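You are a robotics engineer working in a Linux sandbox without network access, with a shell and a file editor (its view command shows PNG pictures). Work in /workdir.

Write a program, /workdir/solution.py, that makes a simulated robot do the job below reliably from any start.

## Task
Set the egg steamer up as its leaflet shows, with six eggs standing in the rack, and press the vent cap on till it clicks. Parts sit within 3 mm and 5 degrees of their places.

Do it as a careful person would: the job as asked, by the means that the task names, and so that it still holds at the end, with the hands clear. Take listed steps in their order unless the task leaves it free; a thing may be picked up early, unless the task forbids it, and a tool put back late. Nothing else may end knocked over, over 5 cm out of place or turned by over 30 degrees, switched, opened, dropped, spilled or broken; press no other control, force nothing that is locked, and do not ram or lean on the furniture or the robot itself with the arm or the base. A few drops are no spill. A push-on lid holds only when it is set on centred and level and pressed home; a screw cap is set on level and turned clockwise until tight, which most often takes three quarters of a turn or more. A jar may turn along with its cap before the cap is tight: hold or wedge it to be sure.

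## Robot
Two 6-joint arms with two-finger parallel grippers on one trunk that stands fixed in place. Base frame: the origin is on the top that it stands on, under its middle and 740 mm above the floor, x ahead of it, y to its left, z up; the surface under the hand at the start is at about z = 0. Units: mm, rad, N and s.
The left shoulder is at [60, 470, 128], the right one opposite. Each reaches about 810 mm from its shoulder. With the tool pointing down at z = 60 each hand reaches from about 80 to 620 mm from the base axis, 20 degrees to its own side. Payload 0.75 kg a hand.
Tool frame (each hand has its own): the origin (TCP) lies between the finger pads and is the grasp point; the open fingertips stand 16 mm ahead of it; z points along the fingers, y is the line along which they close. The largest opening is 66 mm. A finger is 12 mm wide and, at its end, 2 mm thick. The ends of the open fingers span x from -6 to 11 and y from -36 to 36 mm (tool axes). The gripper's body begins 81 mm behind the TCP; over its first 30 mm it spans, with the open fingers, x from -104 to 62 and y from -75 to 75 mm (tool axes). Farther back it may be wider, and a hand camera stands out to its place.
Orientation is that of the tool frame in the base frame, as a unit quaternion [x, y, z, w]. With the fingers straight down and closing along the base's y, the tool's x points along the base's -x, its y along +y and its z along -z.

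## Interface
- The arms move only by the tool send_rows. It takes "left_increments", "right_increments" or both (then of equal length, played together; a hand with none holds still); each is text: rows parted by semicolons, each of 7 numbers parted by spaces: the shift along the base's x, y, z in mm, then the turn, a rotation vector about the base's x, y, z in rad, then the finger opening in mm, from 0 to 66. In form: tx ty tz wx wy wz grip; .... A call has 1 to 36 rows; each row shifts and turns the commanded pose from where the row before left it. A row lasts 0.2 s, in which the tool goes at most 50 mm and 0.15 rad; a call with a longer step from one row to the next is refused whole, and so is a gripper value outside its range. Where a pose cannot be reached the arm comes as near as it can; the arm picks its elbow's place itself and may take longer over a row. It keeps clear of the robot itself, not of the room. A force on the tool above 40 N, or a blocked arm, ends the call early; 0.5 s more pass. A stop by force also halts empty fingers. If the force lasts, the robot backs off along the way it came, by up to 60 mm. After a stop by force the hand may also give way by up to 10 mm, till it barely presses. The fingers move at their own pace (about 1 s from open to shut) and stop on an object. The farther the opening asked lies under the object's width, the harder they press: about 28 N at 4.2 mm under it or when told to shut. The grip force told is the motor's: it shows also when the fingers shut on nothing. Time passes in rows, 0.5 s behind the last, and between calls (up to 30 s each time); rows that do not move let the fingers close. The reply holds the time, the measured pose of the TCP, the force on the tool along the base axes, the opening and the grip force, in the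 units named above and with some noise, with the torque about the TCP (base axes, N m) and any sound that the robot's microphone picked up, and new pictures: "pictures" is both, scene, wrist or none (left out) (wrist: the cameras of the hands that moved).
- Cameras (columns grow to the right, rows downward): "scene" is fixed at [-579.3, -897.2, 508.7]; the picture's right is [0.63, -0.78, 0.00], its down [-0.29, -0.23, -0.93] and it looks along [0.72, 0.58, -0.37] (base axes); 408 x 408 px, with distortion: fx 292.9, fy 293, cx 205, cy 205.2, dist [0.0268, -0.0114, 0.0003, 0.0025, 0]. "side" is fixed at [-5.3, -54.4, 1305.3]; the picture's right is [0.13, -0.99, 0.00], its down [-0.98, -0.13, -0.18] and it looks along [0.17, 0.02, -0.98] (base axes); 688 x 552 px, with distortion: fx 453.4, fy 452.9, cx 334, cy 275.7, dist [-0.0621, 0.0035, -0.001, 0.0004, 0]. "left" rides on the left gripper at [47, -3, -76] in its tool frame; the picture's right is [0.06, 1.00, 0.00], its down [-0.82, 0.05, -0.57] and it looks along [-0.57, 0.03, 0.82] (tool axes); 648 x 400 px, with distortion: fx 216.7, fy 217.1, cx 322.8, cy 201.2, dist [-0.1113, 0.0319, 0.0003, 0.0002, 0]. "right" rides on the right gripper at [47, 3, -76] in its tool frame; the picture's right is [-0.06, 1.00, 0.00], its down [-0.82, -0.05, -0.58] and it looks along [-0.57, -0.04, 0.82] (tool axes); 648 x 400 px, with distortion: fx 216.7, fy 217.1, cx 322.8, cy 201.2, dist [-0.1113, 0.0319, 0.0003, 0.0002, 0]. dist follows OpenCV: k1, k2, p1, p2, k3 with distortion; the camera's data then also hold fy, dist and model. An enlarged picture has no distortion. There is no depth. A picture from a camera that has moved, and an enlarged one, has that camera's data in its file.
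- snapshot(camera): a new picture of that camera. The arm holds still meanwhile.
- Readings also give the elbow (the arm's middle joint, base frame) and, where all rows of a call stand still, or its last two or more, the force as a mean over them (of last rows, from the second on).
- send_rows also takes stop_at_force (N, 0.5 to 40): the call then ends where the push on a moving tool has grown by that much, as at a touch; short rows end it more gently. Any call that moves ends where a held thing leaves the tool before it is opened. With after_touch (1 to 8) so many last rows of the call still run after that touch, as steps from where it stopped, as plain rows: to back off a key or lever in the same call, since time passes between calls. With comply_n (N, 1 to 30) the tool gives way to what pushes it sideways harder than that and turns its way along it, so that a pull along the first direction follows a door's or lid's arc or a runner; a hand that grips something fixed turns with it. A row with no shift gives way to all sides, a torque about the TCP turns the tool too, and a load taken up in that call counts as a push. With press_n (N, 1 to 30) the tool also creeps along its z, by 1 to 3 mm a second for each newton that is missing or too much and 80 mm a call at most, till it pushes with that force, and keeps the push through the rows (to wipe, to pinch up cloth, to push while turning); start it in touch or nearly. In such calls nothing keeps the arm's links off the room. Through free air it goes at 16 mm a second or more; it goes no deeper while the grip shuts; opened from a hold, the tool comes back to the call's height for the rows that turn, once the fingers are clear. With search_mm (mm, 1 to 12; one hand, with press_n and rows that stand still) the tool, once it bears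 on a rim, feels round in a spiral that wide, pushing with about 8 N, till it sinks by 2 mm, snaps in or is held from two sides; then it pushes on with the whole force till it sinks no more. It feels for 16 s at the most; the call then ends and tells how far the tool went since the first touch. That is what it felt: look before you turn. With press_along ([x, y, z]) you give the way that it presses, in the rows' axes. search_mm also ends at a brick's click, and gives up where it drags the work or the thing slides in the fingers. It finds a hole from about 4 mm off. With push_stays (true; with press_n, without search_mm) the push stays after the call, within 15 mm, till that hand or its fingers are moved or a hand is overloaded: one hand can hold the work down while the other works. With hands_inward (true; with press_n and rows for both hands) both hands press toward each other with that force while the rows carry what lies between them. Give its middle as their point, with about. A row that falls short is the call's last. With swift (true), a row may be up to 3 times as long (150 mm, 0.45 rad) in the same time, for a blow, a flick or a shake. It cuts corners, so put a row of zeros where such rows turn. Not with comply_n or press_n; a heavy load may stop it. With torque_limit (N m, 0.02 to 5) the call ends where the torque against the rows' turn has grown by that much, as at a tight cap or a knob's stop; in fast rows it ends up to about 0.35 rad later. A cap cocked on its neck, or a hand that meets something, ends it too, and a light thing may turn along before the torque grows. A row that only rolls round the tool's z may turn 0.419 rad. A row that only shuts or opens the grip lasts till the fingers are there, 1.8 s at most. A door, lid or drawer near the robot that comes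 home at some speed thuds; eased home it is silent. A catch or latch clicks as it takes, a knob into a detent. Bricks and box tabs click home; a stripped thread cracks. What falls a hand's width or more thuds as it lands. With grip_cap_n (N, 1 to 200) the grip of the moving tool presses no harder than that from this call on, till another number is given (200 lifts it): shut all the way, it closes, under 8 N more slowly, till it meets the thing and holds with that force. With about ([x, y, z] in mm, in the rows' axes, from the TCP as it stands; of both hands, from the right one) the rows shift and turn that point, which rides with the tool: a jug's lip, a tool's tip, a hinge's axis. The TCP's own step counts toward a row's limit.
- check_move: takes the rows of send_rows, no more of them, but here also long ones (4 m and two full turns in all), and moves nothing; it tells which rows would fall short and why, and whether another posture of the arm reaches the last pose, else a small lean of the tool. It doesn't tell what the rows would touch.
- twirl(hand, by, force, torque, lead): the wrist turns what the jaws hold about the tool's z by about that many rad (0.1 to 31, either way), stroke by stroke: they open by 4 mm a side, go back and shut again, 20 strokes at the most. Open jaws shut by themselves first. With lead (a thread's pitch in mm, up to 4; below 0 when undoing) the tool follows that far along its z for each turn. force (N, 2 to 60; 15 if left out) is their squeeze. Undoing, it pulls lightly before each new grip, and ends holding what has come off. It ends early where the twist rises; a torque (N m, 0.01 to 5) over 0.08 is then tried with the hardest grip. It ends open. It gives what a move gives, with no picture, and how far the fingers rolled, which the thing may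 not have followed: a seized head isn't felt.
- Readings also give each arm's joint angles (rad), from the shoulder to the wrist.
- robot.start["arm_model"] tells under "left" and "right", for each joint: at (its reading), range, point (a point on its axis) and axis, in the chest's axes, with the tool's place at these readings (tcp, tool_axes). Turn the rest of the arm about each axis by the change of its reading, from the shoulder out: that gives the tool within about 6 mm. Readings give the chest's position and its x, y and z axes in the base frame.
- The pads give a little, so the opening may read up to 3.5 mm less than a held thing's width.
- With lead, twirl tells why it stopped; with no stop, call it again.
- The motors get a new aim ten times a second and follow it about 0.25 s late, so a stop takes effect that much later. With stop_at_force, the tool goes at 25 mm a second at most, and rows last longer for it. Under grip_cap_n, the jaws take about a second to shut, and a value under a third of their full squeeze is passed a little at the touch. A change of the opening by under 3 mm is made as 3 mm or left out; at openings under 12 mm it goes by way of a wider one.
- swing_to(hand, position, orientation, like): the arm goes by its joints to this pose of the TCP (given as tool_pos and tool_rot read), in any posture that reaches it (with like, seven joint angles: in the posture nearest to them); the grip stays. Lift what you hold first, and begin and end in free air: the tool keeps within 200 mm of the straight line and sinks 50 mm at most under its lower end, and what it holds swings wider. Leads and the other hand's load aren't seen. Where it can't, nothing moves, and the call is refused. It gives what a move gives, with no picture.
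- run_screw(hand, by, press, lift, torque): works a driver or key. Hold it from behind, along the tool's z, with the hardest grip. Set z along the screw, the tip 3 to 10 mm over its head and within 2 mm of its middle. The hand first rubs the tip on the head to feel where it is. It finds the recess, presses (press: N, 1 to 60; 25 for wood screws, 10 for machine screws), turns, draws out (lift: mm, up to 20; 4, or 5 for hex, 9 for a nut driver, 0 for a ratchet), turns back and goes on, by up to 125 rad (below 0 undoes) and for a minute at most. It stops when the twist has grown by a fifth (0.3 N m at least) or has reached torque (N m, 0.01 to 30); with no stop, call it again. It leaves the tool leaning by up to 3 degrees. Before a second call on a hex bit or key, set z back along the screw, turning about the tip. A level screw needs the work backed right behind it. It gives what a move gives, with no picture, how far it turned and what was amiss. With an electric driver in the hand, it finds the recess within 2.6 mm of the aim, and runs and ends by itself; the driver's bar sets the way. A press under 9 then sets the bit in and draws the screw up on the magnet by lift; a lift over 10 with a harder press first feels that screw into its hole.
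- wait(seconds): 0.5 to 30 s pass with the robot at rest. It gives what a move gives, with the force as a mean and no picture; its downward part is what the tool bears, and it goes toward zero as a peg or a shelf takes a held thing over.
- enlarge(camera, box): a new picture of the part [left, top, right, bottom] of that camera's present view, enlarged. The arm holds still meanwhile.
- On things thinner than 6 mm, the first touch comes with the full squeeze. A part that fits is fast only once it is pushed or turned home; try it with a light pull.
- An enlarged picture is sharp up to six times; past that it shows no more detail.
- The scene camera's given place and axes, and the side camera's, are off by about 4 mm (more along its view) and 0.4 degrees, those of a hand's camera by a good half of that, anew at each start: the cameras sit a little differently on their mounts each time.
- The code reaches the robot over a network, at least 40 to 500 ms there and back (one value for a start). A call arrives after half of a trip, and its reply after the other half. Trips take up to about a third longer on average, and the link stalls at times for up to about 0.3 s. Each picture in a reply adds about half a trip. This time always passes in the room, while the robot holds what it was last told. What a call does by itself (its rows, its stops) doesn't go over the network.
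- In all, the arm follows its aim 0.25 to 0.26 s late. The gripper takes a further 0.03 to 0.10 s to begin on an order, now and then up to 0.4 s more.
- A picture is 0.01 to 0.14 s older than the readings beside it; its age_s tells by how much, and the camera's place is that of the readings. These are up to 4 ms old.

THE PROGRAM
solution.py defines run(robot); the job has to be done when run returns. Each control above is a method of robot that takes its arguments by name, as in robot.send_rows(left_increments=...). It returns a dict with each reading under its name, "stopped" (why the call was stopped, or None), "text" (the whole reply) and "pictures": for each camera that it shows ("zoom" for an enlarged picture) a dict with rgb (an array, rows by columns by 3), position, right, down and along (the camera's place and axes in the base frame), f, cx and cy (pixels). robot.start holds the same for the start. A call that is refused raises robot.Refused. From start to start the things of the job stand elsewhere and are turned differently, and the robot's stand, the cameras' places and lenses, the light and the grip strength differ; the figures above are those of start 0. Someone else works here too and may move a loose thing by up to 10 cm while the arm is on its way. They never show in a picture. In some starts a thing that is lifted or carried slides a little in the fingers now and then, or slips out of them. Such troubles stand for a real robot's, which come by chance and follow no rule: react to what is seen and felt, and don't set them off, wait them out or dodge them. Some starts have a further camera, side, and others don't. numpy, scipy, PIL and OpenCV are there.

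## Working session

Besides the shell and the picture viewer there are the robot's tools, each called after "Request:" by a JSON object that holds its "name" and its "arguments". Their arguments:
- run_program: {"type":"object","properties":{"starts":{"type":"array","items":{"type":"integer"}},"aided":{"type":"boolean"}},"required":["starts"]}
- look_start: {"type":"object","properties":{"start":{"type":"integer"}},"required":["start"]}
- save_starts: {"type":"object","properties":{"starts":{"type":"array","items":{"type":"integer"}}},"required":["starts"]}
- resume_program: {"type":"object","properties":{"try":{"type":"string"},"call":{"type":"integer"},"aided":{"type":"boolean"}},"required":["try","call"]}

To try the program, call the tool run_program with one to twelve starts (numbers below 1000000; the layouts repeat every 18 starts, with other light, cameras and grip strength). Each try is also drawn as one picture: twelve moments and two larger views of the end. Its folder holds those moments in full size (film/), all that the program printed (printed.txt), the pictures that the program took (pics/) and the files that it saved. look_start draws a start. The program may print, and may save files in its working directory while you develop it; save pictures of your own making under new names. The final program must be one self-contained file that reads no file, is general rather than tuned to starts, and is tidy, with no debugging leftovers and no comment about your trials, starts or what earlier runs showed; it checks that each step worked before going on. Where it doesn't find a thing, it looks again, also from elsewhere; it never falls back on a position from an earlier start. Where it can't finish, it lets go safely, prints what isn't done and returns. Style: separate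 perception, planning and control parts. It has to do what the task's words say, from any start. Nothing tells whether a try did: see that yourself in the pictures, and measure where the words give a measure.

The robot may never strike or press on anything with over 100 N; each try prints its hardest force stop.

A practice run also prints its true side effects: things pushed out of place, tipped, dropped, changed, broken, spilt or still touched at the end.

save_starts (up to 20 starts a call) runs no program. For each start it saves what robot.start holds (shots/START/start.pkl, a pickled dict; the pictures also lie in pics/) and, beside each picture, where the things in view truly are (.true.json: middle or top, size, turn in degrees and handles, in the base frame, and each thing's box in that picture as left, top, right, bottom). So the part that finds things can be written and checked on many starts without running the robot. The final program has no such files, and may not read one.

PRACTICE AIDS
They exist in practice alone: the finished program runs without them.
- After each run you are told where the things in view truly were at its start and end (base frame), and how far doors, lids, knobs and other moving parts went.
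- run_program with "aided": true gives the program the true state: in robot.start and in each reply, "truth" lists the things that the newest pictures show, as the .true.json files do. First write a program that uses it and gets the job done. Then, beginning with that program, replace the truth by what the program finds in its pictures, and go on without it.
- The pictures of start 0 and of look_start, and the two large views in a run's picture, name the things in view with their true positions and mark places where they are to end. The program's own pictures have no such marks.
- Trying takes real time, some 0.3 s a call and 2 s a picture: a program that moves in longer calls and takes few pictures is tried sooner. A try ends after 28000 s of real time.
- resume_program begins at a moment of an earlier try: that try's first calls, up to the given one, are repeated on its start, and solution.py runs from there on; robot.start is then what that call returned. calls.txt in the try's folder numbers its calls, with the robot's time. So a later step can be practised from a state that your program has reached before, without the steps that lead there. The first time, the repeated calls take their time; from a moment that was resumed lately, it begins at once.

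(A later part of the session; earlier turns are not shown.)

```bash
cd /workdir && cat src/22_finding.py src/30_eyes.py
```

```text
# =============================================================================
# Perception: searching a picture
# =============================================================================

TABLE = np.array([(-90.0, -840.0), (720.0, 840.0)])     # corners of the area that is searched

# Bounds on log(red / green) and log(blue / green) for the small parts.
COLOURS = {EGG: ((-0.15, 0.2), (-0.3, 0.15)), CUP: ((0.5, 4), (0.1, 3)),
           CAP: ((-0.1, 0.55), (-4, -0.6))}


class Finder:
    """Finds likely places of level parts in a picture, redrawn as seen from above."""

    CELL, BORDER = 3.0, 50      # size of a cell of the map; blank cells round it

    def __init__(self, picture, camera_pose):
        self.picture, self.to_camera = picture, inverse(camera_pose)
        self.eye = camera_pose[:3, 3]
        grid = self._grid(*TABLE, 20, 0)
        steep = np.linalg.norm(grid - self.eye, axis=2) < 1.7 * self.eye[2]
        shown = grid[picture.shows(apply(self.to_camera, grid)) & steep][:, :2]
        self.low, self.high = ((shown.min(0), shown.max(0) + 20) if len(shown)
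                               else (TABLE[0], TABLE[0] + 20))

    @staticmethod
    def _grid(low, high, step, z):
        x, y = np.meshgrid(*(np.arange(a, b, step) for a, b in zip(low, high)))
        return np.dstack([x, y, np.full(x.shape, z)])

    def cast(self, points, z):
        """Where the lines of sight through points meet a level plane."""
        rays = points - self.eye
        return self.eye[:2] + rays[..., :2] * (z - self.eye[2]) / np.minimum(rays[..., 2:], -1)

    def from_above(self, z):
        """The picture's colours on a level plane in half cells, and where they are known."""
        points = apply(self.to_camera, self._grid(self.low, self.high, self.CELL / 2, z))
        known = cv2.erode(np.uint8(self.picture.shows(points)), np.ones((7, 7)))
        return sample(self.picture.rgb, self.picture.project(points)) * known[..., None], known

    def _directions(self, z):
        colours, known = self.from_above(z)
        field = direction_field(*edge_field(colours)) * cv2.erode(known, np.ones((9, 9)))[..., None]
        field = cv2.GaussianBlur(field, (0, 0), 1.7)[::2, ::2]
        return np.pad(field, ((self.BORDER,) * 2, (self.BORDER,) * 2, (0, 0)))

    def _template(self, kind, frame, z):
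        """Cell offsets and directions of a part's outline, cast onto a level plane."""
        edges = kind.outline(apply(inverse(frame), self.eye))
        edges = edges[::len(edges) // 70 + 1]
        flat = self.cast(apply(frame, [edges[:, :3], edges[:, :3] + 0.1 * edges[:, 3:]]), z)
        offsets = np.round((flat[0] - frame[:2, 3]) / self.CELL).astype(int)
        return (np.clip(offsets, -self.BORDER, self.BORDER),
                -doubled(unit(flat[1] - flat[0])).astype(np.float32) / len(edges))

    def places(self, kind, height, most):
        """The best (match, pose) pairs for a part whose origin is at `height`."""
        z = height + (np.median(kind.edges[:, 2]) if len(kind.edges) else 0)
        field = self._directions(z)
        shape = np.array(field.shape[:2]) - 2 * self.BORDER
        yaws = [0.0] if kind.round else np.arange(30) * np.pi / 30
        match = np.zeros((len(yaws), *shape), np.float32)
        patch = int((0.2 if kind.round else 0.45) * (self.eye[2] - z) / self.CELL)
        for row, column in itertools.product(*(range(0, n, patch) for n in shape)):
            size = np.minimum(patch, shape - (row, column))
            middle = self.low + self.CELL * (np.array([column, row]) + size[::-1] / 2)
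            windows = np.lib.stride_tricks.sliding_window_view(field, size, (0, 1))
            for layer, yaw in zip(match, yaws):
                offsets, directions = self._template(kind, pose(turn_z(yaw), (*middle, height)), z)
                columns, rows = (offsets + (column, row) + self.BORDER).T
                layer[row:row + size[0], column:column + size[1]] = np.tensordot(
                    directions, windows[rows, columns], 2)
        best = match.max(0)
        peaks = np.argwhere((best == cv2.dilate(best, np.ones((11, 11)))) & (best > 0.06))
        found = []
        for row, column in peaks[np.argsort(-best[tuple(peaks.T)])][:40 * most]:
            frame = pose(turn_z(yaws[match[:, row, column].argmax()]),
                         (*(self.low + self.CELL * np.array([column, row])), height))
            if len(found) < most and self.has_colour(kind, frame):
                found.append((best[row, column], frame))
        return found

    def has_colour(self, kind, frame):
        """Whether the middle of a small part, were it at this pose, has the part's colour."""
        if kind not in COLOURS:
            return True
        points = frame[:3, 3] + ring(0.55 * kind.radius, max(0, kind.top + kind.bottom - 6))[:, :3]
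        points = apply(self.to_camera, points)
        tones = np.log(sample(self.picture.rgb, self.picture.project(points)[None])[0] + 4.0)
        ratios = tones[:, ::2] - tones[:, 1:2]
        low, high = np.transpose(COLOURS[kind])
        fitting = ((ratios > low) & (ratios < high)).all(1) & self.picture.shows(points)
        if kind is EGG:
            fitting &= tones[:, 1] > np.log(0.8 * np.median(self.picture.rgb[::9, ::9, 1]) + 4)
        return fitting.mean() > 0.7


class Clutter:
    """A map of how much the table shows beside the known parts: 0 is bare, 1 crowded."""

    CELL = Finder.CELL / 2

    def __init__(self):
        shape = np.ceil((TABLE[1] - TABLE[0]) / self.CELL).astype(int)[::-1] + 20
        self.total, self.views = np.zeros(shape), np.zeros(shape)

    def add(self, finder, things):
        z = 15.0
        colours, known = finder.from_above(z)
        gradients, noise = edge_field(colours)
        busy = np.float32(np.linalg.norm(gradients, axis=2) > 2.5 * noise)
        busy *= cv2.erode(known, np.ones((9, 9)))
        for thing in things:
            cells = (finder.cast(thing.points(), z) - finder.low) / self.CELL
            hull = cv2.convexHull(np.int32(cells))
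            cv2.fillPoly(busy, [hull], 0)
            cv2.polylines(busy, [hull], True, 0, 10)
        column, row = np.round((finder.low - TABLE[0]) / self.CELL).astype(int)
        part = np.s_[row:row + len(busy), column:column + busy.shape[1]]
        self.total[part] += np.minimum(3 * cv2.GaussianBlur(busy, (0, 0), 5), 1) * known
        self.views[part] += known

    def around(self, points):
        """Clutter under each point; what has never been seen counts as half crowded."""
        columns, rows = ((np.clip(points[:, :2], *TABLE) - TABLE[0]) / self.CELL).astype(int).T
        return (self.total[rows, columns] + 0.005) / (self.views[rows, columns] + 0.01)


# =============================================================================
# Perception: looking for parts and at them
# =============================================================================

class Eyes:
    """Takes pictures and keeps the estimate of the world up to date with them."""

    GOOD_SCORE = 0.45
    STANDING = spread(3, 0.5, 0.002, 0.04)      # doubt about a part that has just been found
    STANDING_EGG = spread(3, 4, 0.01, 0.01)     # an egg may stand in a holder
    LYING_EGG = spread(3, 1.5, 0.2, 0.2)

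    def __init__(self, robot, world):
        self.robot, self.world = robot, world
        self.clutter = Clutter()
        self.lenses = {name: Picture(name, data) for name, data in robot.start["pictures"].items()}
        self.let_downs = []     # (kind, pose) of parts that were not there on a closer look

    # ---- taking pictures

    def snapshot(self, camera):
        return Picture(camera, self.robot.snapshot(camera=camera)["pictures"][camera])

    def shoot(self, camera, points):
        """A picture of that part of a camera's view which holds the points."""
        lens = self.lenses[camera]
        local = apply(inverse(self.world.camera_pose(lens)), points)
        pixels = lens.project(local[local[:, 2] > 20])
        if len(pixels):
            low, high = np.clip([pixels.min(0) - 25, pixels.max(0) + 25], 0, lens.size)
            if (high - low).min() > 30 and ((high - low) / lens.size).max() < 0.8:
                reply = self.robot.enlarge(camera=camera, box=[int(v) for v in (*low, *high)])
                return Picture(camera, reply["pictures"]["zoom"])
        return self.snapshot(camera)

    def overview(self):
        """Overlapping enlargements that cover the table, if there is a camera over it."""
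        if "side" not in self.lenses:
            return []
        return [self.shoot("side", np.array([(x, y + dy, 0) for x in (30, 620) for dy in (-240, 240)]))
                for y in (-520, -170, 170, 520)]

    # ---- following known parts

    def update(self, picture, thing, doubt=None, weakest=-1.0):
        """Measure a thing; it is let move by `doubt` if that fits clearly better.

        Returns the fit, or None if the thing does not show where it should.
        """
        fit = self.world.measure(picture, thing)
        if doubt is not None and fit and fit.score < 0.88:
            wider = self.world.measure(picture, thing, doubt)
            if wider and wider.score > max(self.GOOD_SCORE, fit.score + 0.05):
                self.world.loosen(thing, doubt)
                fit = wider
        if not fit or fit.score < self.GOOD_SCORE or fit.weakest < weakest:
            return None
        self.world.accept(picture, thing, fit)
        return fit

    def confirm(self, picture, thing, first):
        """Whether a loose part is wholly there on a close look, which also refines its pose."""
        self.world.loosen(thing, spread(1, 0.1, 0.001, 0.01))
        weakest = (0.40 if first else 0.30) - 0.08 * self._let_downs_at(thing.kind, thing.pose())
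        if self.update(picture, thing, spread(4, 2, 0.02, 0.05), weakest):
            return True
        self.let_downs.append((thing.kind, thing.pose()))
        return False

    def check_stance(self, picture, egg):
        """Tell anew, from close by, whether a loose egg stands or lies, and which way."""
        frame = egg.pose()
        upright = pose(origin=frame[:3, 3] + 4 * np.sin(lean(frame)) * UP)
        for _, _, found, doubt in self._best_stance(picture, EGG, upright, egg):
            if found[:3, 2] @ frame[:3, 2] < 0.8:
                self.world.restart(egg, found, doubt + spread(2, 0, 0, 0))

    def _let_downs_at(self, kind, frame):
        return sum(other is kind and distance(place, frame) < 15 for other, place in self.let_downs)

    def look(self, hand, things):
        """A picture of things from a hand's camera."""
        return self.shoot(hand, np.vstack([thing.points() for thing in things]))

    def share_in_view(self, picture, thing):
        frame = thing.pose()
        bodies = self.world.bodies_near(frame, thing.kind.radius + 70, thing)
        return self.world.visible_outline(picture, thing.kind, frame, bodies)[1]

    def take_bearings(self, picture):
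        """Place a hand's camera, however wrongly it is read, by the large parts."""
        large = [thing for thing in self.world.things if not thing.kind.round and not thing.holder]
        self.world.sight_fingers(picture)
        self.world.sight_landmarks(picture, large)
        for thing in large:
            if self.share_in_view(picture, thing) > 0.5:
                self.update(picture, thing)

    # ---- finding parts

    def discover(self, pictures, least_score, heights=(0.0,)):
        """Add the missing parts that show in the pictures, standing at one of the heights."""
        for kind in (TIER, BASE, RACK, LID, COLLAR, DISH, CUP, EGG, CAP):
            missing = kind.count - len(self.world.all_of(kind))
            found = self.sightings(pictures, kind, heights, missing + 3) if missing else []
            for score, picture, frame, doubt in found:
                score -= 0.1 * kind.round + 0.1 * self._let_downs_at(kind, frame)
                if score > least_score and missing and self._is_free(kind, frame):
                    self._anchor(picture, self.world.add(kind, frame, doubt))
                    missing -= 1
        for picture in pictures:
            self.clutter.add(Finder(picture, self.world.camera_pose(picture)), self.world.things)

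    def rediscover_steamer(self, pictures, least_score):
        """Find the steamer, with all that is on it, by its topmost rim. Returns whether it showed."""
        stack = [thing for thing in self.world.things if thing.support or thing.kind is BASE]
        base = self.world.all_of(BASE)[0]
        top = max((thing for thing in stack if thing.kind in (BASE, COLLAR, TIER, LID)),
                  key=lambda thing: thing.pose()[2, 3])
        was = top.pose()
        self.world.things = [thing for thing in self.world.things if thing not in stack]
        found = self.sightings(pictures, top.kind, [was[2, 3]], 3)
        self.world.things += stack
        if not found or found[0][0] < least_score:
            return False
        _, picture, frame, doubt = found[0]
        yaw = wrapped(heading(frame) - heading(was), np.pi)
        motion = pose(turn_z(yaw), (*frame[:2, 3], 0)) @ pose(origin=(*-was[:2, 3], 0))
        self.world.restart(base, motion @ base.local, doubt)
        self.update(picture, top)
        self.world.loosen(base, doubt)
        return True

    def _anchor(self, picture, thing):
        """Tie a new thing to the camera that found it, whose errors it shares."""
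        fit = self.world.measure(picture, thing)
        self.world.loosen(thing, spread(40, 0, 0, 0.3 * (not thing.kind.round)))
        if fit:
            self.world.accept(picture, thing, fit)

    def sightings(self, pictures, kind, heights, most):
        """(score, picture, pose, doubt) for the likeliest free places of a kind, best first."""
        places = []
        for picture, height in itertools.product(pictures, heights):
            finder = Finder(picture, self.world.camera_pose(picture))
            if finder.eye[2] > height + 120:
                places += [(match, picture, frame) for match, frame
                           in finder.places(kind, height - kind.bottom, most + kind.count)]
        found, tried = [], []
        for _, picture, frame in sorted(places, key=lambda place: -place[0]):
            new = all(np.linalg.norm((frame - other)[:3, 3]) > 15 for other in tried)
            if new and len(tried) < most and self._is_free(kind, frame):
                tried.append(frame)
                sighting = self._best_stance(picture, kind, frame)
                if sighting and sighting[0][0] > 0.33 and (kind.round or picture.camera != "side"):
                    close = self.shoot(picture.camera, apply(frame, kind.skin))
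                    sighting = self._best_stance(close, kind, frame)
                found += sighting
        return sorted(found, key=lambda sighting: -sighting[0])

    def _best_stance(self, picture, kind, frame, thing=None):
        """A list of the one sighting that fits best at a place, or an empty one."""
        stances = [(frame, self.STANDING_EGG if kind is EGG else self.STANDING, 0)]
        if kind is EGG:
            stances += [(pose(turn_z(yaw) @ turn_y(1.4), frame[:3, 3] - 4 * UP), self.LYING_EGG, 0.04)
                        for yaw in np.arange(6) * np.pi / 3]
        found = []
        for start, doubt, handicap in stances:
            fit = self.world.try_out(picture, kind, start, doubt, thing)
            if fit and fit.seen > 0.45:
                strain = fit.twist @ np.linalg.solve(doubt + spread(12, 6, 0.03, 0.05), fit.twist)
                score = (fit.score + fit.weakest) / 2 - handicap - 0.01 * strain
                level = np.r_[fit.twist[:2], 0, fit.twist[3:] * (handicap > 0, handicap > 0, 1)]
                found.append((score, picture, nudged(start, level), doubt))
                if score > 0.8 and not handicap:
                    break
        return sorted(found, key=lambda sighting: -sighting[0])[:1]

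    def _is_free(self, kind, frame):
        """Whether a part could stand at a pose without being where another one is."""
        for other in self.world.things:
            middle = apply(inverse(other.pose()), frame[:3, 3])
            on_top = frame[2, 3] + kind.bottom > 20 and not other.kind.round
            outside = np.linalg.norm(np.maximum(np.abs(middle[:2]) - other.kind.half_size, 0))
            if outside < 0.3 * kind.half_size[1] and not on_top and not other.holder:
                return False
        return True
```

```bash
cd /workdir && cat src/40_planning.py src/50_control.py
```

```text
# =============================================================================
# Planning
# =============================================================================

DOWN = turn_y(np.pi)
ALL_ROUND = tuple(np.arange(24) * np.pi / 12)
HALVES = (0.0, np.pi)
QUARTERS = (np.pi / 2, -np.pi / 2)


@dataclass
class Grip:
    """How one kind of part is held."""
    holds: list         # (frame between the pads, which close along its y; cost of that hold)
    depth: float        # how far the fingertips reach past that frame
    width: float        # the opening that is read while the part is held
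    approach: float     # opening on the way down to the part
    release: float      # opening when letting go
    force: float = 200
    pitches: tuple = (0, 0.15, 0.3, 0.45, 0.6)
    drop: float = 1.0   # height above its seat at which the part is let go
    play: float = 0.04  # by how much the part may turn as the fingers take it

    def fits(self, opening):
        return opening > 0.35 * self.width and abs(opening - self.width) < 3 + 0.08 * self.width

    def doubt(self, local, shift, spin):
        """Covariance of a held part's pose `local` if it may shift and turn between the pads."""
        pivot = lever(FINGERTIP - self.depth * UP, local[:3, 3])
        return pivot @ spread(shift, shift, spin, spin) @ pivot.T


def wall_holds(offset, z, slant):
    """Holds on the walls, best in the middle of a long one."""
    holds = []
    for quarter, (along, cost) in itertools.product(range(4), ((0, 0), (-12, 6), (12, 6))):
        short = quarter % 2
        wall_frame = pose(turn_z(quarter * np.pi / 2)) @ pose(
            turn((-slant, 0, 0)), (along, STACK_CORE[1 - short] + offset, z))
        holds += [(wall_frame @ pose(turn_z(yaw)), cost + 8 * short) for yaw in HALVES]
    return holds


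def centre_holds(z, yaws):
    return [(pose(turn_z(yaw), z * UP), 0) for yaw in yaws]


def rim_holds(radius, z):
    """Holds on the wall of a round part, which a grip across would squeeze out of shape."""
    return [(pose(turn_z(yaw)) @ pose(origin=(0, side * radius, z)), 0)
            for yaw in ALL_ROUND[::2] for side in (-1, 1)]


GRIPS = {
    DISH: Grip(wall_holds(18.5, 15, 0.24), 4, 1.6, 14, 13, drop=16.5),
    RACK: Grip(centre_holds(22, HALVES), 8, 5, 36, 24),
    EGG: Grip(centre_holds(0, ALL_ROUND), 8, 41.5, 60, 51, 12, (0, 0.2, 0.4, 0.6, 0.8), play=0.01),
    COLLAR: Grip(wall_holds(31.5, 45, 0.0), 8, 2.7, 28, 16, drop=-0.5),
    TIER: Grip(centre_holds(24, QUARTERS), 8, 5, 36, 24),
    CUP: Grip(rim_holds(26.6, 21), 4, 2.8, 20, 14),
    LID: Grip(centre_holds(46, ALL_ROUND), 5, 32.4, 54, 48),
    CAP: Grip(centre_holds(9, ALL_ROUND), 5, 29, 52, 44, drop=6.0),
}


def grasps(kind):
    """Every tool pose, in the part's frame, from which the part can be held, with its cost."""
    grip = GRIPS[kind]
    tool = pose(origin=grip.depth * UP - FINGERTIP)
    pitches = sorted({sign * pitch for pitch in grip.pitches for sign in (-1, 1)})
    for (hold, cost), pitch in itertools.product(grip.holds, pitches):
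        yield hold @ pose(turn_y(pitch) @ DOWN) @ tool, cost


@dataclass
class Seat:
    """A place for a part: `local` on the thing `support`, or on the table without one."""
    support: Thing
    local: np.ndarray

    def turned(self, yaw):
        return Seat(self.support, self.local @ pose(turn_z(yaw)))

    def pose(self):
        return self.support.pose() @ self.local if self.support else self.local

    def misfit(self, thing, height=0.0):
        """How far a thing is from `height` above this seat: sideways, and up or down."""
        kind, local = thing.kind, inverse(shifted(self.pose(), height * UP)) @ thing.pose()
        skew = 0 if kind.round else abs(wrapped(heading(local), np.pi))
        rises = apply(local, kind.skin)[:, 2] - kind.skin[:, 2]
        return np.array([np.hypot(*local[:2, 3]) + 0.5 * skew * kind.half_size[0], np.abs(rises).max()])

    def drop(self, kind):
        return GRIPS[kind].drop if self.support else 0.5


@dataclass
class Plan:
    hand: str
    grasp: np.ndarray       # the tool's pose in the part's frame
    seat: Seat
    cost: float


class Planner:
    """Chooses grasps and paths from the present estimate of the world."""

    CRUISE = 110.0          # loose things on the table are lower than this
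    PICK_RISE, PLACE_RISE = 40.0, 70.0      # straight way needed above a grasp and a seat
    RELAY_COST = 16.0       # of putting a part down for the other hand to take
    MAST = Kind("mast", [Solid([(-9, 0), (52, 0), (52, 45), (32, 60), (32, 400), (-9, 400)])])
    ARM_FOOT = Kind("arm foot", [Solid([(-9, 0), (112, 0), (112, 14), (72, 14), (72, 170),
                                        (-9, 170)])])
    LEAFLET_FOOT, LEAFLET_SLOPE = 535.0, 0.6    # leaflets lean at the back of the table

    def __init__(self, world, clutter):
        self.world, self.clutter = world, clutter
        self.fixtures = [(self.MAST, pose())] + [
            (self.ARM_FOOT, pose(origin=arm.linkage.shoulder * (1, 1, 0)))
            for arm in world.arms.values()]
        self.bad_grasps = []    # tool poses at which picking has failed

    # ---- costs

    def bodies(self, but=None):
        return self.fixtures + [(thing.kind, thing.pose()) for thing in self.world.things
                                if thing is not but and not thing.holder]

    @staticmethod
    def clearance(points, bodies):
        """Least distance of points from the bodies, up to 20 mm."""
        least = 20.0
        for kind, frame in bodies:
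            local = apply(inverse(frame), points)
            near = ((np.hypot(local[:, 0], local[:, 1]) < kind.radius + least)
                    & (local[:, 2] < kind.top + least))
            if near.any():
                least = min(least, kind.clearance(local[near]).min())
        return least

    def posture_cost(self, hand, tool, rise):
        """Cost of working at a tool pose; infinite if it or the way above is out of reach."""
        arm = self.world.arms[hand]
        tilt = np.pi - lean(tool)
        if tilt > 0.9:
            return np.inf
        q = arm.solve(tool)
        if arm.linkage.margin(q) < 0.06:
            return np.inf
        if arm.linkage.margin(arm.solve(shifted(tool, rise * UP))) < 0.03:
            return np.inf
        return (8 * tilt + 10 * tilt ** 2 + 0.05 * q[5] ** 2 + 0.5 * q[3] ** 2
                + 6 * max(0, 0.6 - arm.linkage.margin(q)) ** 2)

    def crowding_cost(self, tool, opening, bodies):
        """Cost of what lies round the hand at a pose; infinite if it would touch."""
        points = apply(tool, hand_skin(opening))
        gap = self.clearance(np.vstack([points, points + 12 * UP, points + 30 * UP]), bodies)
        if gap < 0.5 or points[:, 2].min() < 1:
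            return np.inf
        leaflet = (points[:, 0] - self.LEAFLET_FOOT - self.LEAFLET_SLOPE * points[:, 2]).max()
        clutter = self.clutter.around(points) * np.clip((self.CRUISE - points[:, 2]) / 50, 0, 1)
        return (20 / (gap + 2) + 0.05 * max(0, leaflet + 15)
                + 2 * clutter.max() + 8 * clutter.mean())

    def repeat_cost(self, tool):
        return sum(6 * (np.abs(twist_between(tool, bad) / np.repeat([25, 0.5], 3)).max() < 1)
                   for bad in self.bad_grasps)

    # ---- grasps and seats

    def next_move(self, things, seat, working):
        """(thing, plan) for the part that is easiest to bring to a seat, or toward it."""
        moves = []
        for thing in sorted(things, key=lambda thing: distance(thing.pose(), seat.pose()))[:3]:
            plan = self.transfer(thing, [seat], {hand: 3 * (hand != working)
                                                 for hand in self.world.arms})
            if not plan or plan.cost > self.RELAY_COST + 6:
                plan = min(filter(None, (plan, self.relay(thing, seat))), default=None,
                           key=lambda plan: plan.cost)
            if plan:
                moves.append((thing, plan))
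            if plan and plan.cost < 8:
                break
        return min(moves, default=(None, None), key=lambda move: move[1].cost)

    def relay(self, thing, seat):
        """A plan to put a thing down where the hand that is nearest to its seat can take it."""
        arms = self.world.arms
        taker, giver = sorted(arms, key=lambda hand: np.linalg.norm(
            arms[hand].linkage.shoulder - seat.pose()[:3, 3]))
        if self.reach_cost(taker, thing.pose()[:3, 3]) < 3:
            giver = taker
        spots = self.free_spots(thing, {giver, taker})
        return self.transfer(thing, spots, {giver: self.RELAY_COST})

    def reach_cost(self, hand, point):
        """Cost of taking something at a point, with the fingers leaning as far as is needed."""
        x, y = point[:2] - self.world.arms[hand].linkage.shoulder[:2]
        outward = turn_z(np.arctan2(y, x))
        return min(self.posture_cost(hand, pose(outward @ turn_y(-tilt) @ DOWN, point), self.PLACE_RISE)
                   for tilt in (0, 0.3, 0.6))

    def free_spots(self, thing, hands):
        """The best few seats on the bare table that all the given hands can reach."""
        kind, bodies, spots = thing.kind, self.bodies(thing), []
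        for x, y in itertools.product(np.arange(100, 480, 25), np.arange(-700, 701, 25)):
            cost = sum(self.reach_cost(hand, np.array([x, y, 35.0])) for hand in hands)
            for yaw in (0.0, np.pi / 2)[:2 - kind.round] if np.isfinite(cost) else ():
                frame = pose(turn_z(yaw), (x, y, -kind.bottom))
                area = apply(frame, np.vstack([kind.skin * (share, share, 1) for share in (0.5, 1)]))
                rim_points = area + 22 * unit((area - frame[:3, 3]) * (1, 1, 0))
                if self.clearance(area, bodies) > 12:
                    spots.append((cost + 30 * self.clutter.around(np.vstack([area, rim_points])).max()
                                  - 0.2 * self.clearance(rim_points, bodies)
                                  + 0.005 * distance(frame, thing.pose()), frame))
        return [Seat(None, frame) for _, frame in sorted(spots, key=lambda spot: spot[0])[:3]]

    def transfer(self, thing, seats, hands):
        """The cheapest way to put a thing on one of the seats; `hands` gives each hand's cost."""
        kind, frame, bodies = thing.kind, thing.pose(), self.bodies(thing)
        picks = []
        for hand, (grasp, cost) in itertools.product(hands, grasps(kind)):
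            tool = frame @ grasp
            if abs(tool[2, 1]) < 0.3:
                cost += hands[hand] + self.posture_cost(hand, tool, self.PICK_RISE)
                picks.append((cost + self.repeat_cost(tool) + 20 * tool[2, 1] ** 2, hand, grasp))
        best, known = None, {}
        for cost, hand, grasp in sorted(picks, key=lambda pick: pick[0]):
            if not cost < (best.cost if best else np.inf):
                break
            cost += self.crowding_cost(frame @ grasp, GRIPS[kind].approach, bodies)
            plan = np.isfinite(cost) and self.placing(kind, hand, grasp, seats, bodies, known)
            if plan and (best is None or cost + plan.cost < best.cost):
                best = Plan(hand, grasp, plan.seat, cost + plan.cost)
        return best

    def placing(self, kind, hand, grasp, seats, bodies, known, extra=0.0):
        """The cheapest seat for a part held with this grasp; `known` keeps costs found before."""
        best = None
        for seat, yaw in itertools.product(seats, ALL_ROUND if kind.round else HALVES):
            seat = seat.turned(yaw)
            tool = shifted(seat.pose() @ grasp, (seat.drop(kind) + extra) * UP)
            key = (hand, *np.round(tool[:3].ravel(), 2))
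            if key not in known:
                known[key] = self.posture_cost(hand, tool, self.PLACE_RISE)
                if np.isfinite(known[key]):
                    known[key] += self.crowding_cost(tool, GRIPS[kind].release, bodies)
            if known[key] < (best.cost if best else np.inf):
                best = Plan(hand, grasp, seat, known[key])
        return best

    def setting_down(self, hand, thing, seats):
        """(seat, height above it at which to let go) for a thing as it is now held, or None."""
        for extra in (0.0, 2.0, 4.0):
            plan = self.placing(thing.kind, hand, inverse(thing.local), seats, self.bodies(), {}, extra)
            if plan:
                return plan.seat, plan.seat.drop(thing.kind) + extra
        return None

    # ---- paths

    def raised(self, hand, tool, rise):
        """The pose above a tool pose, drawn in toward the shoulder if it is out of reach."""
        arm = self.world.arms[hand]
        inward = unit((arm.linkage.shoulder - tool[:3, 3]) * (1, 1, 0))
        for drawn in range(0, 250, 5):
            above = shifted(tool, rise * UP + drawn * inward)
            if arm.solve(above)[2] > 0.22:
                break
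        return above

    def kept_out(self, hand, tool, radius):
        """The pose pushed out to at least `radius` from the arm's own foot."""
        outward = (tool[:3, 3] - self.world.arms[hand].linkage.shoulder) * (1, 1, 0)
        return shifted(tool, unit(outward) * max(0, radius - np.linalg.norm(outward)))

    def route(self, hand, goal):
        """Tool poses that lead to a goal over everything in the way."""
        arm, held = self.world.arms[hand], self.world.held()
        skin = hand_skin(66)
        if held and held.holder is arm:
            skin = np.vstack([skin, apply(held.local, held.kind.skin)])
        start, bodies = arm.tool(), self.bodies()
        lows = [apply(end, skin)[:, 2].min() for end in (start, goal)]
        way = twist_between(start, goal)
        short = np.hypot(*way[:2]) + 120 * np.linalg.norm(way[3:]) < 45
        lowest = min(lows) if short else np.clip(0 if held else max(lows), self.CRUISE, 190)
        best = None
        for height, radius in itertools.product(np.arange(lowest, max(lowest + 1, 260), 15), (0, 320)):
            ends = [self.raised(hand, end, height - low) if height > low + 1 else end
                    for end, low in zip((start, goal), lows)]
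            turns = [self.kept_out(hand, end, radius) for end in ends]
            between = np.linspace(arm.solve(turns[0]), arm.solve(turns[1]), 3 if short else 20)
            gap = self.clearance(np.vstack([apply(arm.tool(q), skin) for q in between]), bodies)
            if best is None or gap > best[0] + 2:
                best = gap, [ends[0], *turns, ends[1]]
            if gap > (4 if short else 17):
                break
        over = best[1]
        rise, sink = (min(above[2, 3] - end[2, 3], self.PICK_RISE)
                      for above, end in ((over[0], start), (over[-1], goal)))
        return [self.raised(hand, start, rise), *over, self.raised(hand, goal, sink), goal]

    def viewpoint(self, hand, point, height, yaw=0.0, tilt=0.0):
        """A tool pose from which the hand's camera has a point in clear view."""
        shoulder = self.world.arms[hand].linkage.shoulder
        x, y = point[:2] - shoulder[:2]
        rotation = turn_z(np.arctan2(y, x) + yaw) @ turn_y(-tilt) @ DOWN
        sight = rotation @ (-0.22, 0, 1)
        eye = point - sight * (height - point[2]) / -sight[2]
        tool = pose(rotation, eye - rotation @ self.world.arms[hand].camera_seat[:3, 3])
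        return self.raised(hand, self.kept_out(hand, tool, 190), 0)

    def scan_points(self, near):
        """(hand, point) pairs from which the hands' cameras cover the table, nearest first."""
        shoulders = {hand: arm.linkage.shoulder for hand, arm in self.world.arms.items()}
        rings = ((420, (-1.15, -0.45, 0.3)), (200, (-1.2, 0.0, 1.2)), (590, (-0.75, 0.05)))
        points = []
        for hand in sorted(shoulders, key=lambda hand: np.linalg.norm(shoulders[hand] - near)):
            side = np.sign(shoulders[hand][1])
            own = [shoulders[hand] * (1, 1, 0) + turn_z(side * angle) @ (radius, 0, 0)
                   for radius, angles in rings for angle in angles]
            points += [(hand, point) for point in sorted(own, key=lambda p: np.linalg.norm(p - near))]
        return points

    def parking(self, hand):
        """A pose out to the side, from which the arm hides little of the table."""
        shoulder = self.world.arms[hand].linkage.shoulder
        out = turn_z(np.sign(shoulder[1]) * 1.6)
        return pose(out @ DOWN, shoulder * (1, 1, 0) + out @ (320, 0, 230))


# =============================================================================
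# Control
# =============================================================================

class Mishap(Exception):
    """A step went wrong in a way that another try may mend."""


class Hand:
    """Moves one arm, making up for the sag and the friction of its joints.

    A joint stays put until its command has crossed a dead band, so each aim lies half
    that band beyond the goal. `command` is the pose that the robot is thought to hold.
    """

    SAG = (0.015, 0.0083, 0.005)            # of the pitch joints, per unit of their load
    SAG_AT_START = (0.011, 0.008, 0.0)      # less, as friction holds a sinking joint up
    STILL_ROWS = 3                          # rows in which the joints catch up
    RUN_UP = 9.0                            # height from which a pose is approached anew

    def __init__(self, robot, world, name):
        self.robot, self.world, self.name = robot, world, name
        self.arm = world.arms[name]
        self.linkage = self.arm.linkage
        self.command = self.linkage.tool(self.arm.q - self.arm.loads(self.arm.q) @ self.SAG_AT_START)
        self.opening, self.clicks = 66.0, 0

    def _read(self, reply):
        reading = pose(Rotation.from_quat(reply[self.name + "_tool_rot"]).as_matrix(),
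                       reply[self.name + "_tool_pos"])
        self.world.arm_moved(self.name, self.linkage.solve(reading))
        self.arm.opening = reply[self.name + "_width"]
        self.clicks += "click" in reply["text"].lower()
        return reading

    def _row(self, command):
        """The row that leads on to a command, in the whole steps that the robot takes."""
        step = twist_between(self.command, command)
        step = np.r_[step[:3].round(1), step[3:].round(3)]
        self.command = nudged(self.command, step)
        return "%.1f %.1f %.1f %.3f %.3f %.3f %.1f" % (*step, self.opening)

    def _send(self, commands, **options):
        """Play one row for each commanded pose; a call that is stopped is a mishap."""
        for first in range(0, len(commands), 36):
            before = self.command
            options[self.name + "_increments"] = ";".join(map(self._row, commands[first:first + 36]))
            try:
                reply = self.robot.send_rows(**options)
            except self.robot.Refused as refusal:
                self.command = before
                raise Mishap("a move of the %s hand was refused: %s" % (self.name, refusal))
            reading = self._read(reply)
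            if reply["stopped"]:
                self.command = reading
                raise Mishap("the %s hand was %s" % (self.name, reply["stopped"]))

    def _aim(self, q, sense):
        """The joint commands that bring the joints to `q` if they turn in the given senses."""
        loads = self.arm.loads(q)
        band = 1e-3 * np.array([2.4, 2.3 + 9.2 * abs(loads[1, 0]), 6.3, 2.0, 2.6, 2.6])
        return q - loads @ self.SAG + sense * band

    def _paced(self, aims, pace):
        """Poses along a path of joint commands, easing in and out; pace in mm a row."""
        corners = [self.linkage.solve(self.command)] + aims
        path = np.vstack([np.linspace(a, b, 12, endpoint=False)
                          for a, b in zip(corners, corners[1:])] + corners[-1:])
        poses = [self.linkage.tool(q) for q in path]
        steps = np.array([twist_between(a, b) for a, b in zip(poses, poses[1:])])
        sizes = np.maximum(np.linalg.norm(steps[:, :3], axis=1) / pace,
                           np.linalg.norm(steps[:, 3:], axis=1) / min(0.13, pace / 200))
        along = np.r_[0, np.cumsum(sizes + 1e-9)]
        speeds = np.r_[0.4, np.ones(int(np.ceil(max(0, along[-1] - 1.1)))), 0.55, 0.15,
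                       np.zeros(self.STILL_ROWS)]
        marks = np.cumsum(speeds) / speeds.sum() * along[-1]
        return [self.linkage.tool(q)
                for q in np.transpose([np.interp(marks, along, joint) for joint in path.T])]

    def follow(self, tools, pace):
        """Go through true tool poses, and learn from where the arm comes to rest."""
        last, aims = self.arm.q, []
        for q in map(self.arm.solve, tools):
            moving = np.abs(q - last) > 0.001
            aims.append(self._aim(q, np.sign(q - last) * moving))
            last = np.where(moving, q, last)
        self._send(self._paced(aims, pace))
        miss, most = twist_between(tools[-1], self.arm.tool()), np.repeat([2.5, 0.012], 3)
        self.command = nudged(self.command, 0.4 * np.clip(miss, -most, most))

    def straight(self, goal, pace=15.0):
        """Go to a true tool pose along a straight line."""
        start = self.arm.tool()
        way = twist_between(start, goal)
        shares = np.linspace(0, 1, 2 + int(np.linalg.norm(way[:3]) / 20))[1:]
        self.follow([nudged(start, share * way) for share in shares], pace)

    def settle(self, goal, across, up, tries, pace=15.0, point=(0, 0, 0)):
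        """Come down to a pose, anew if need be, till `point` (tool frame) is close to its place."""
        self.straight(goal, pace)
        for _ in range(tries - 1):
            miss = apply(self.arm.tool(), point) - apply(goal, point)
            if np.hypot(*miss[:2]) < across and abs(miss[2]) < up:
                break
            self.follow([shifted(goal, self.RUN_UP * UP), goal], pace)

    def circle(self, goal, radius):
        """Move once round a pose on a small level circle."""
        angles = np.arange(7) * np.pi / 3
        self.follow([shifted(goal, turn_z(angle) @ (radius, 0, 0)) for angle in angles] + [goal], 2.5)

    def set_fingers(self, opening, force=200):
        self.opening = opening
        self._send([self.command], grip_cap_n=force)

    def press(self, force):
        """Push straight down with a force for some seconds."""
        before = self.arm.tool()
        self._send([self.command] * 15, press_n=force, press_along=[0, 0, -1])
        self.command = nudged(self.command, twist_between(before, self.arm.tool()))
```

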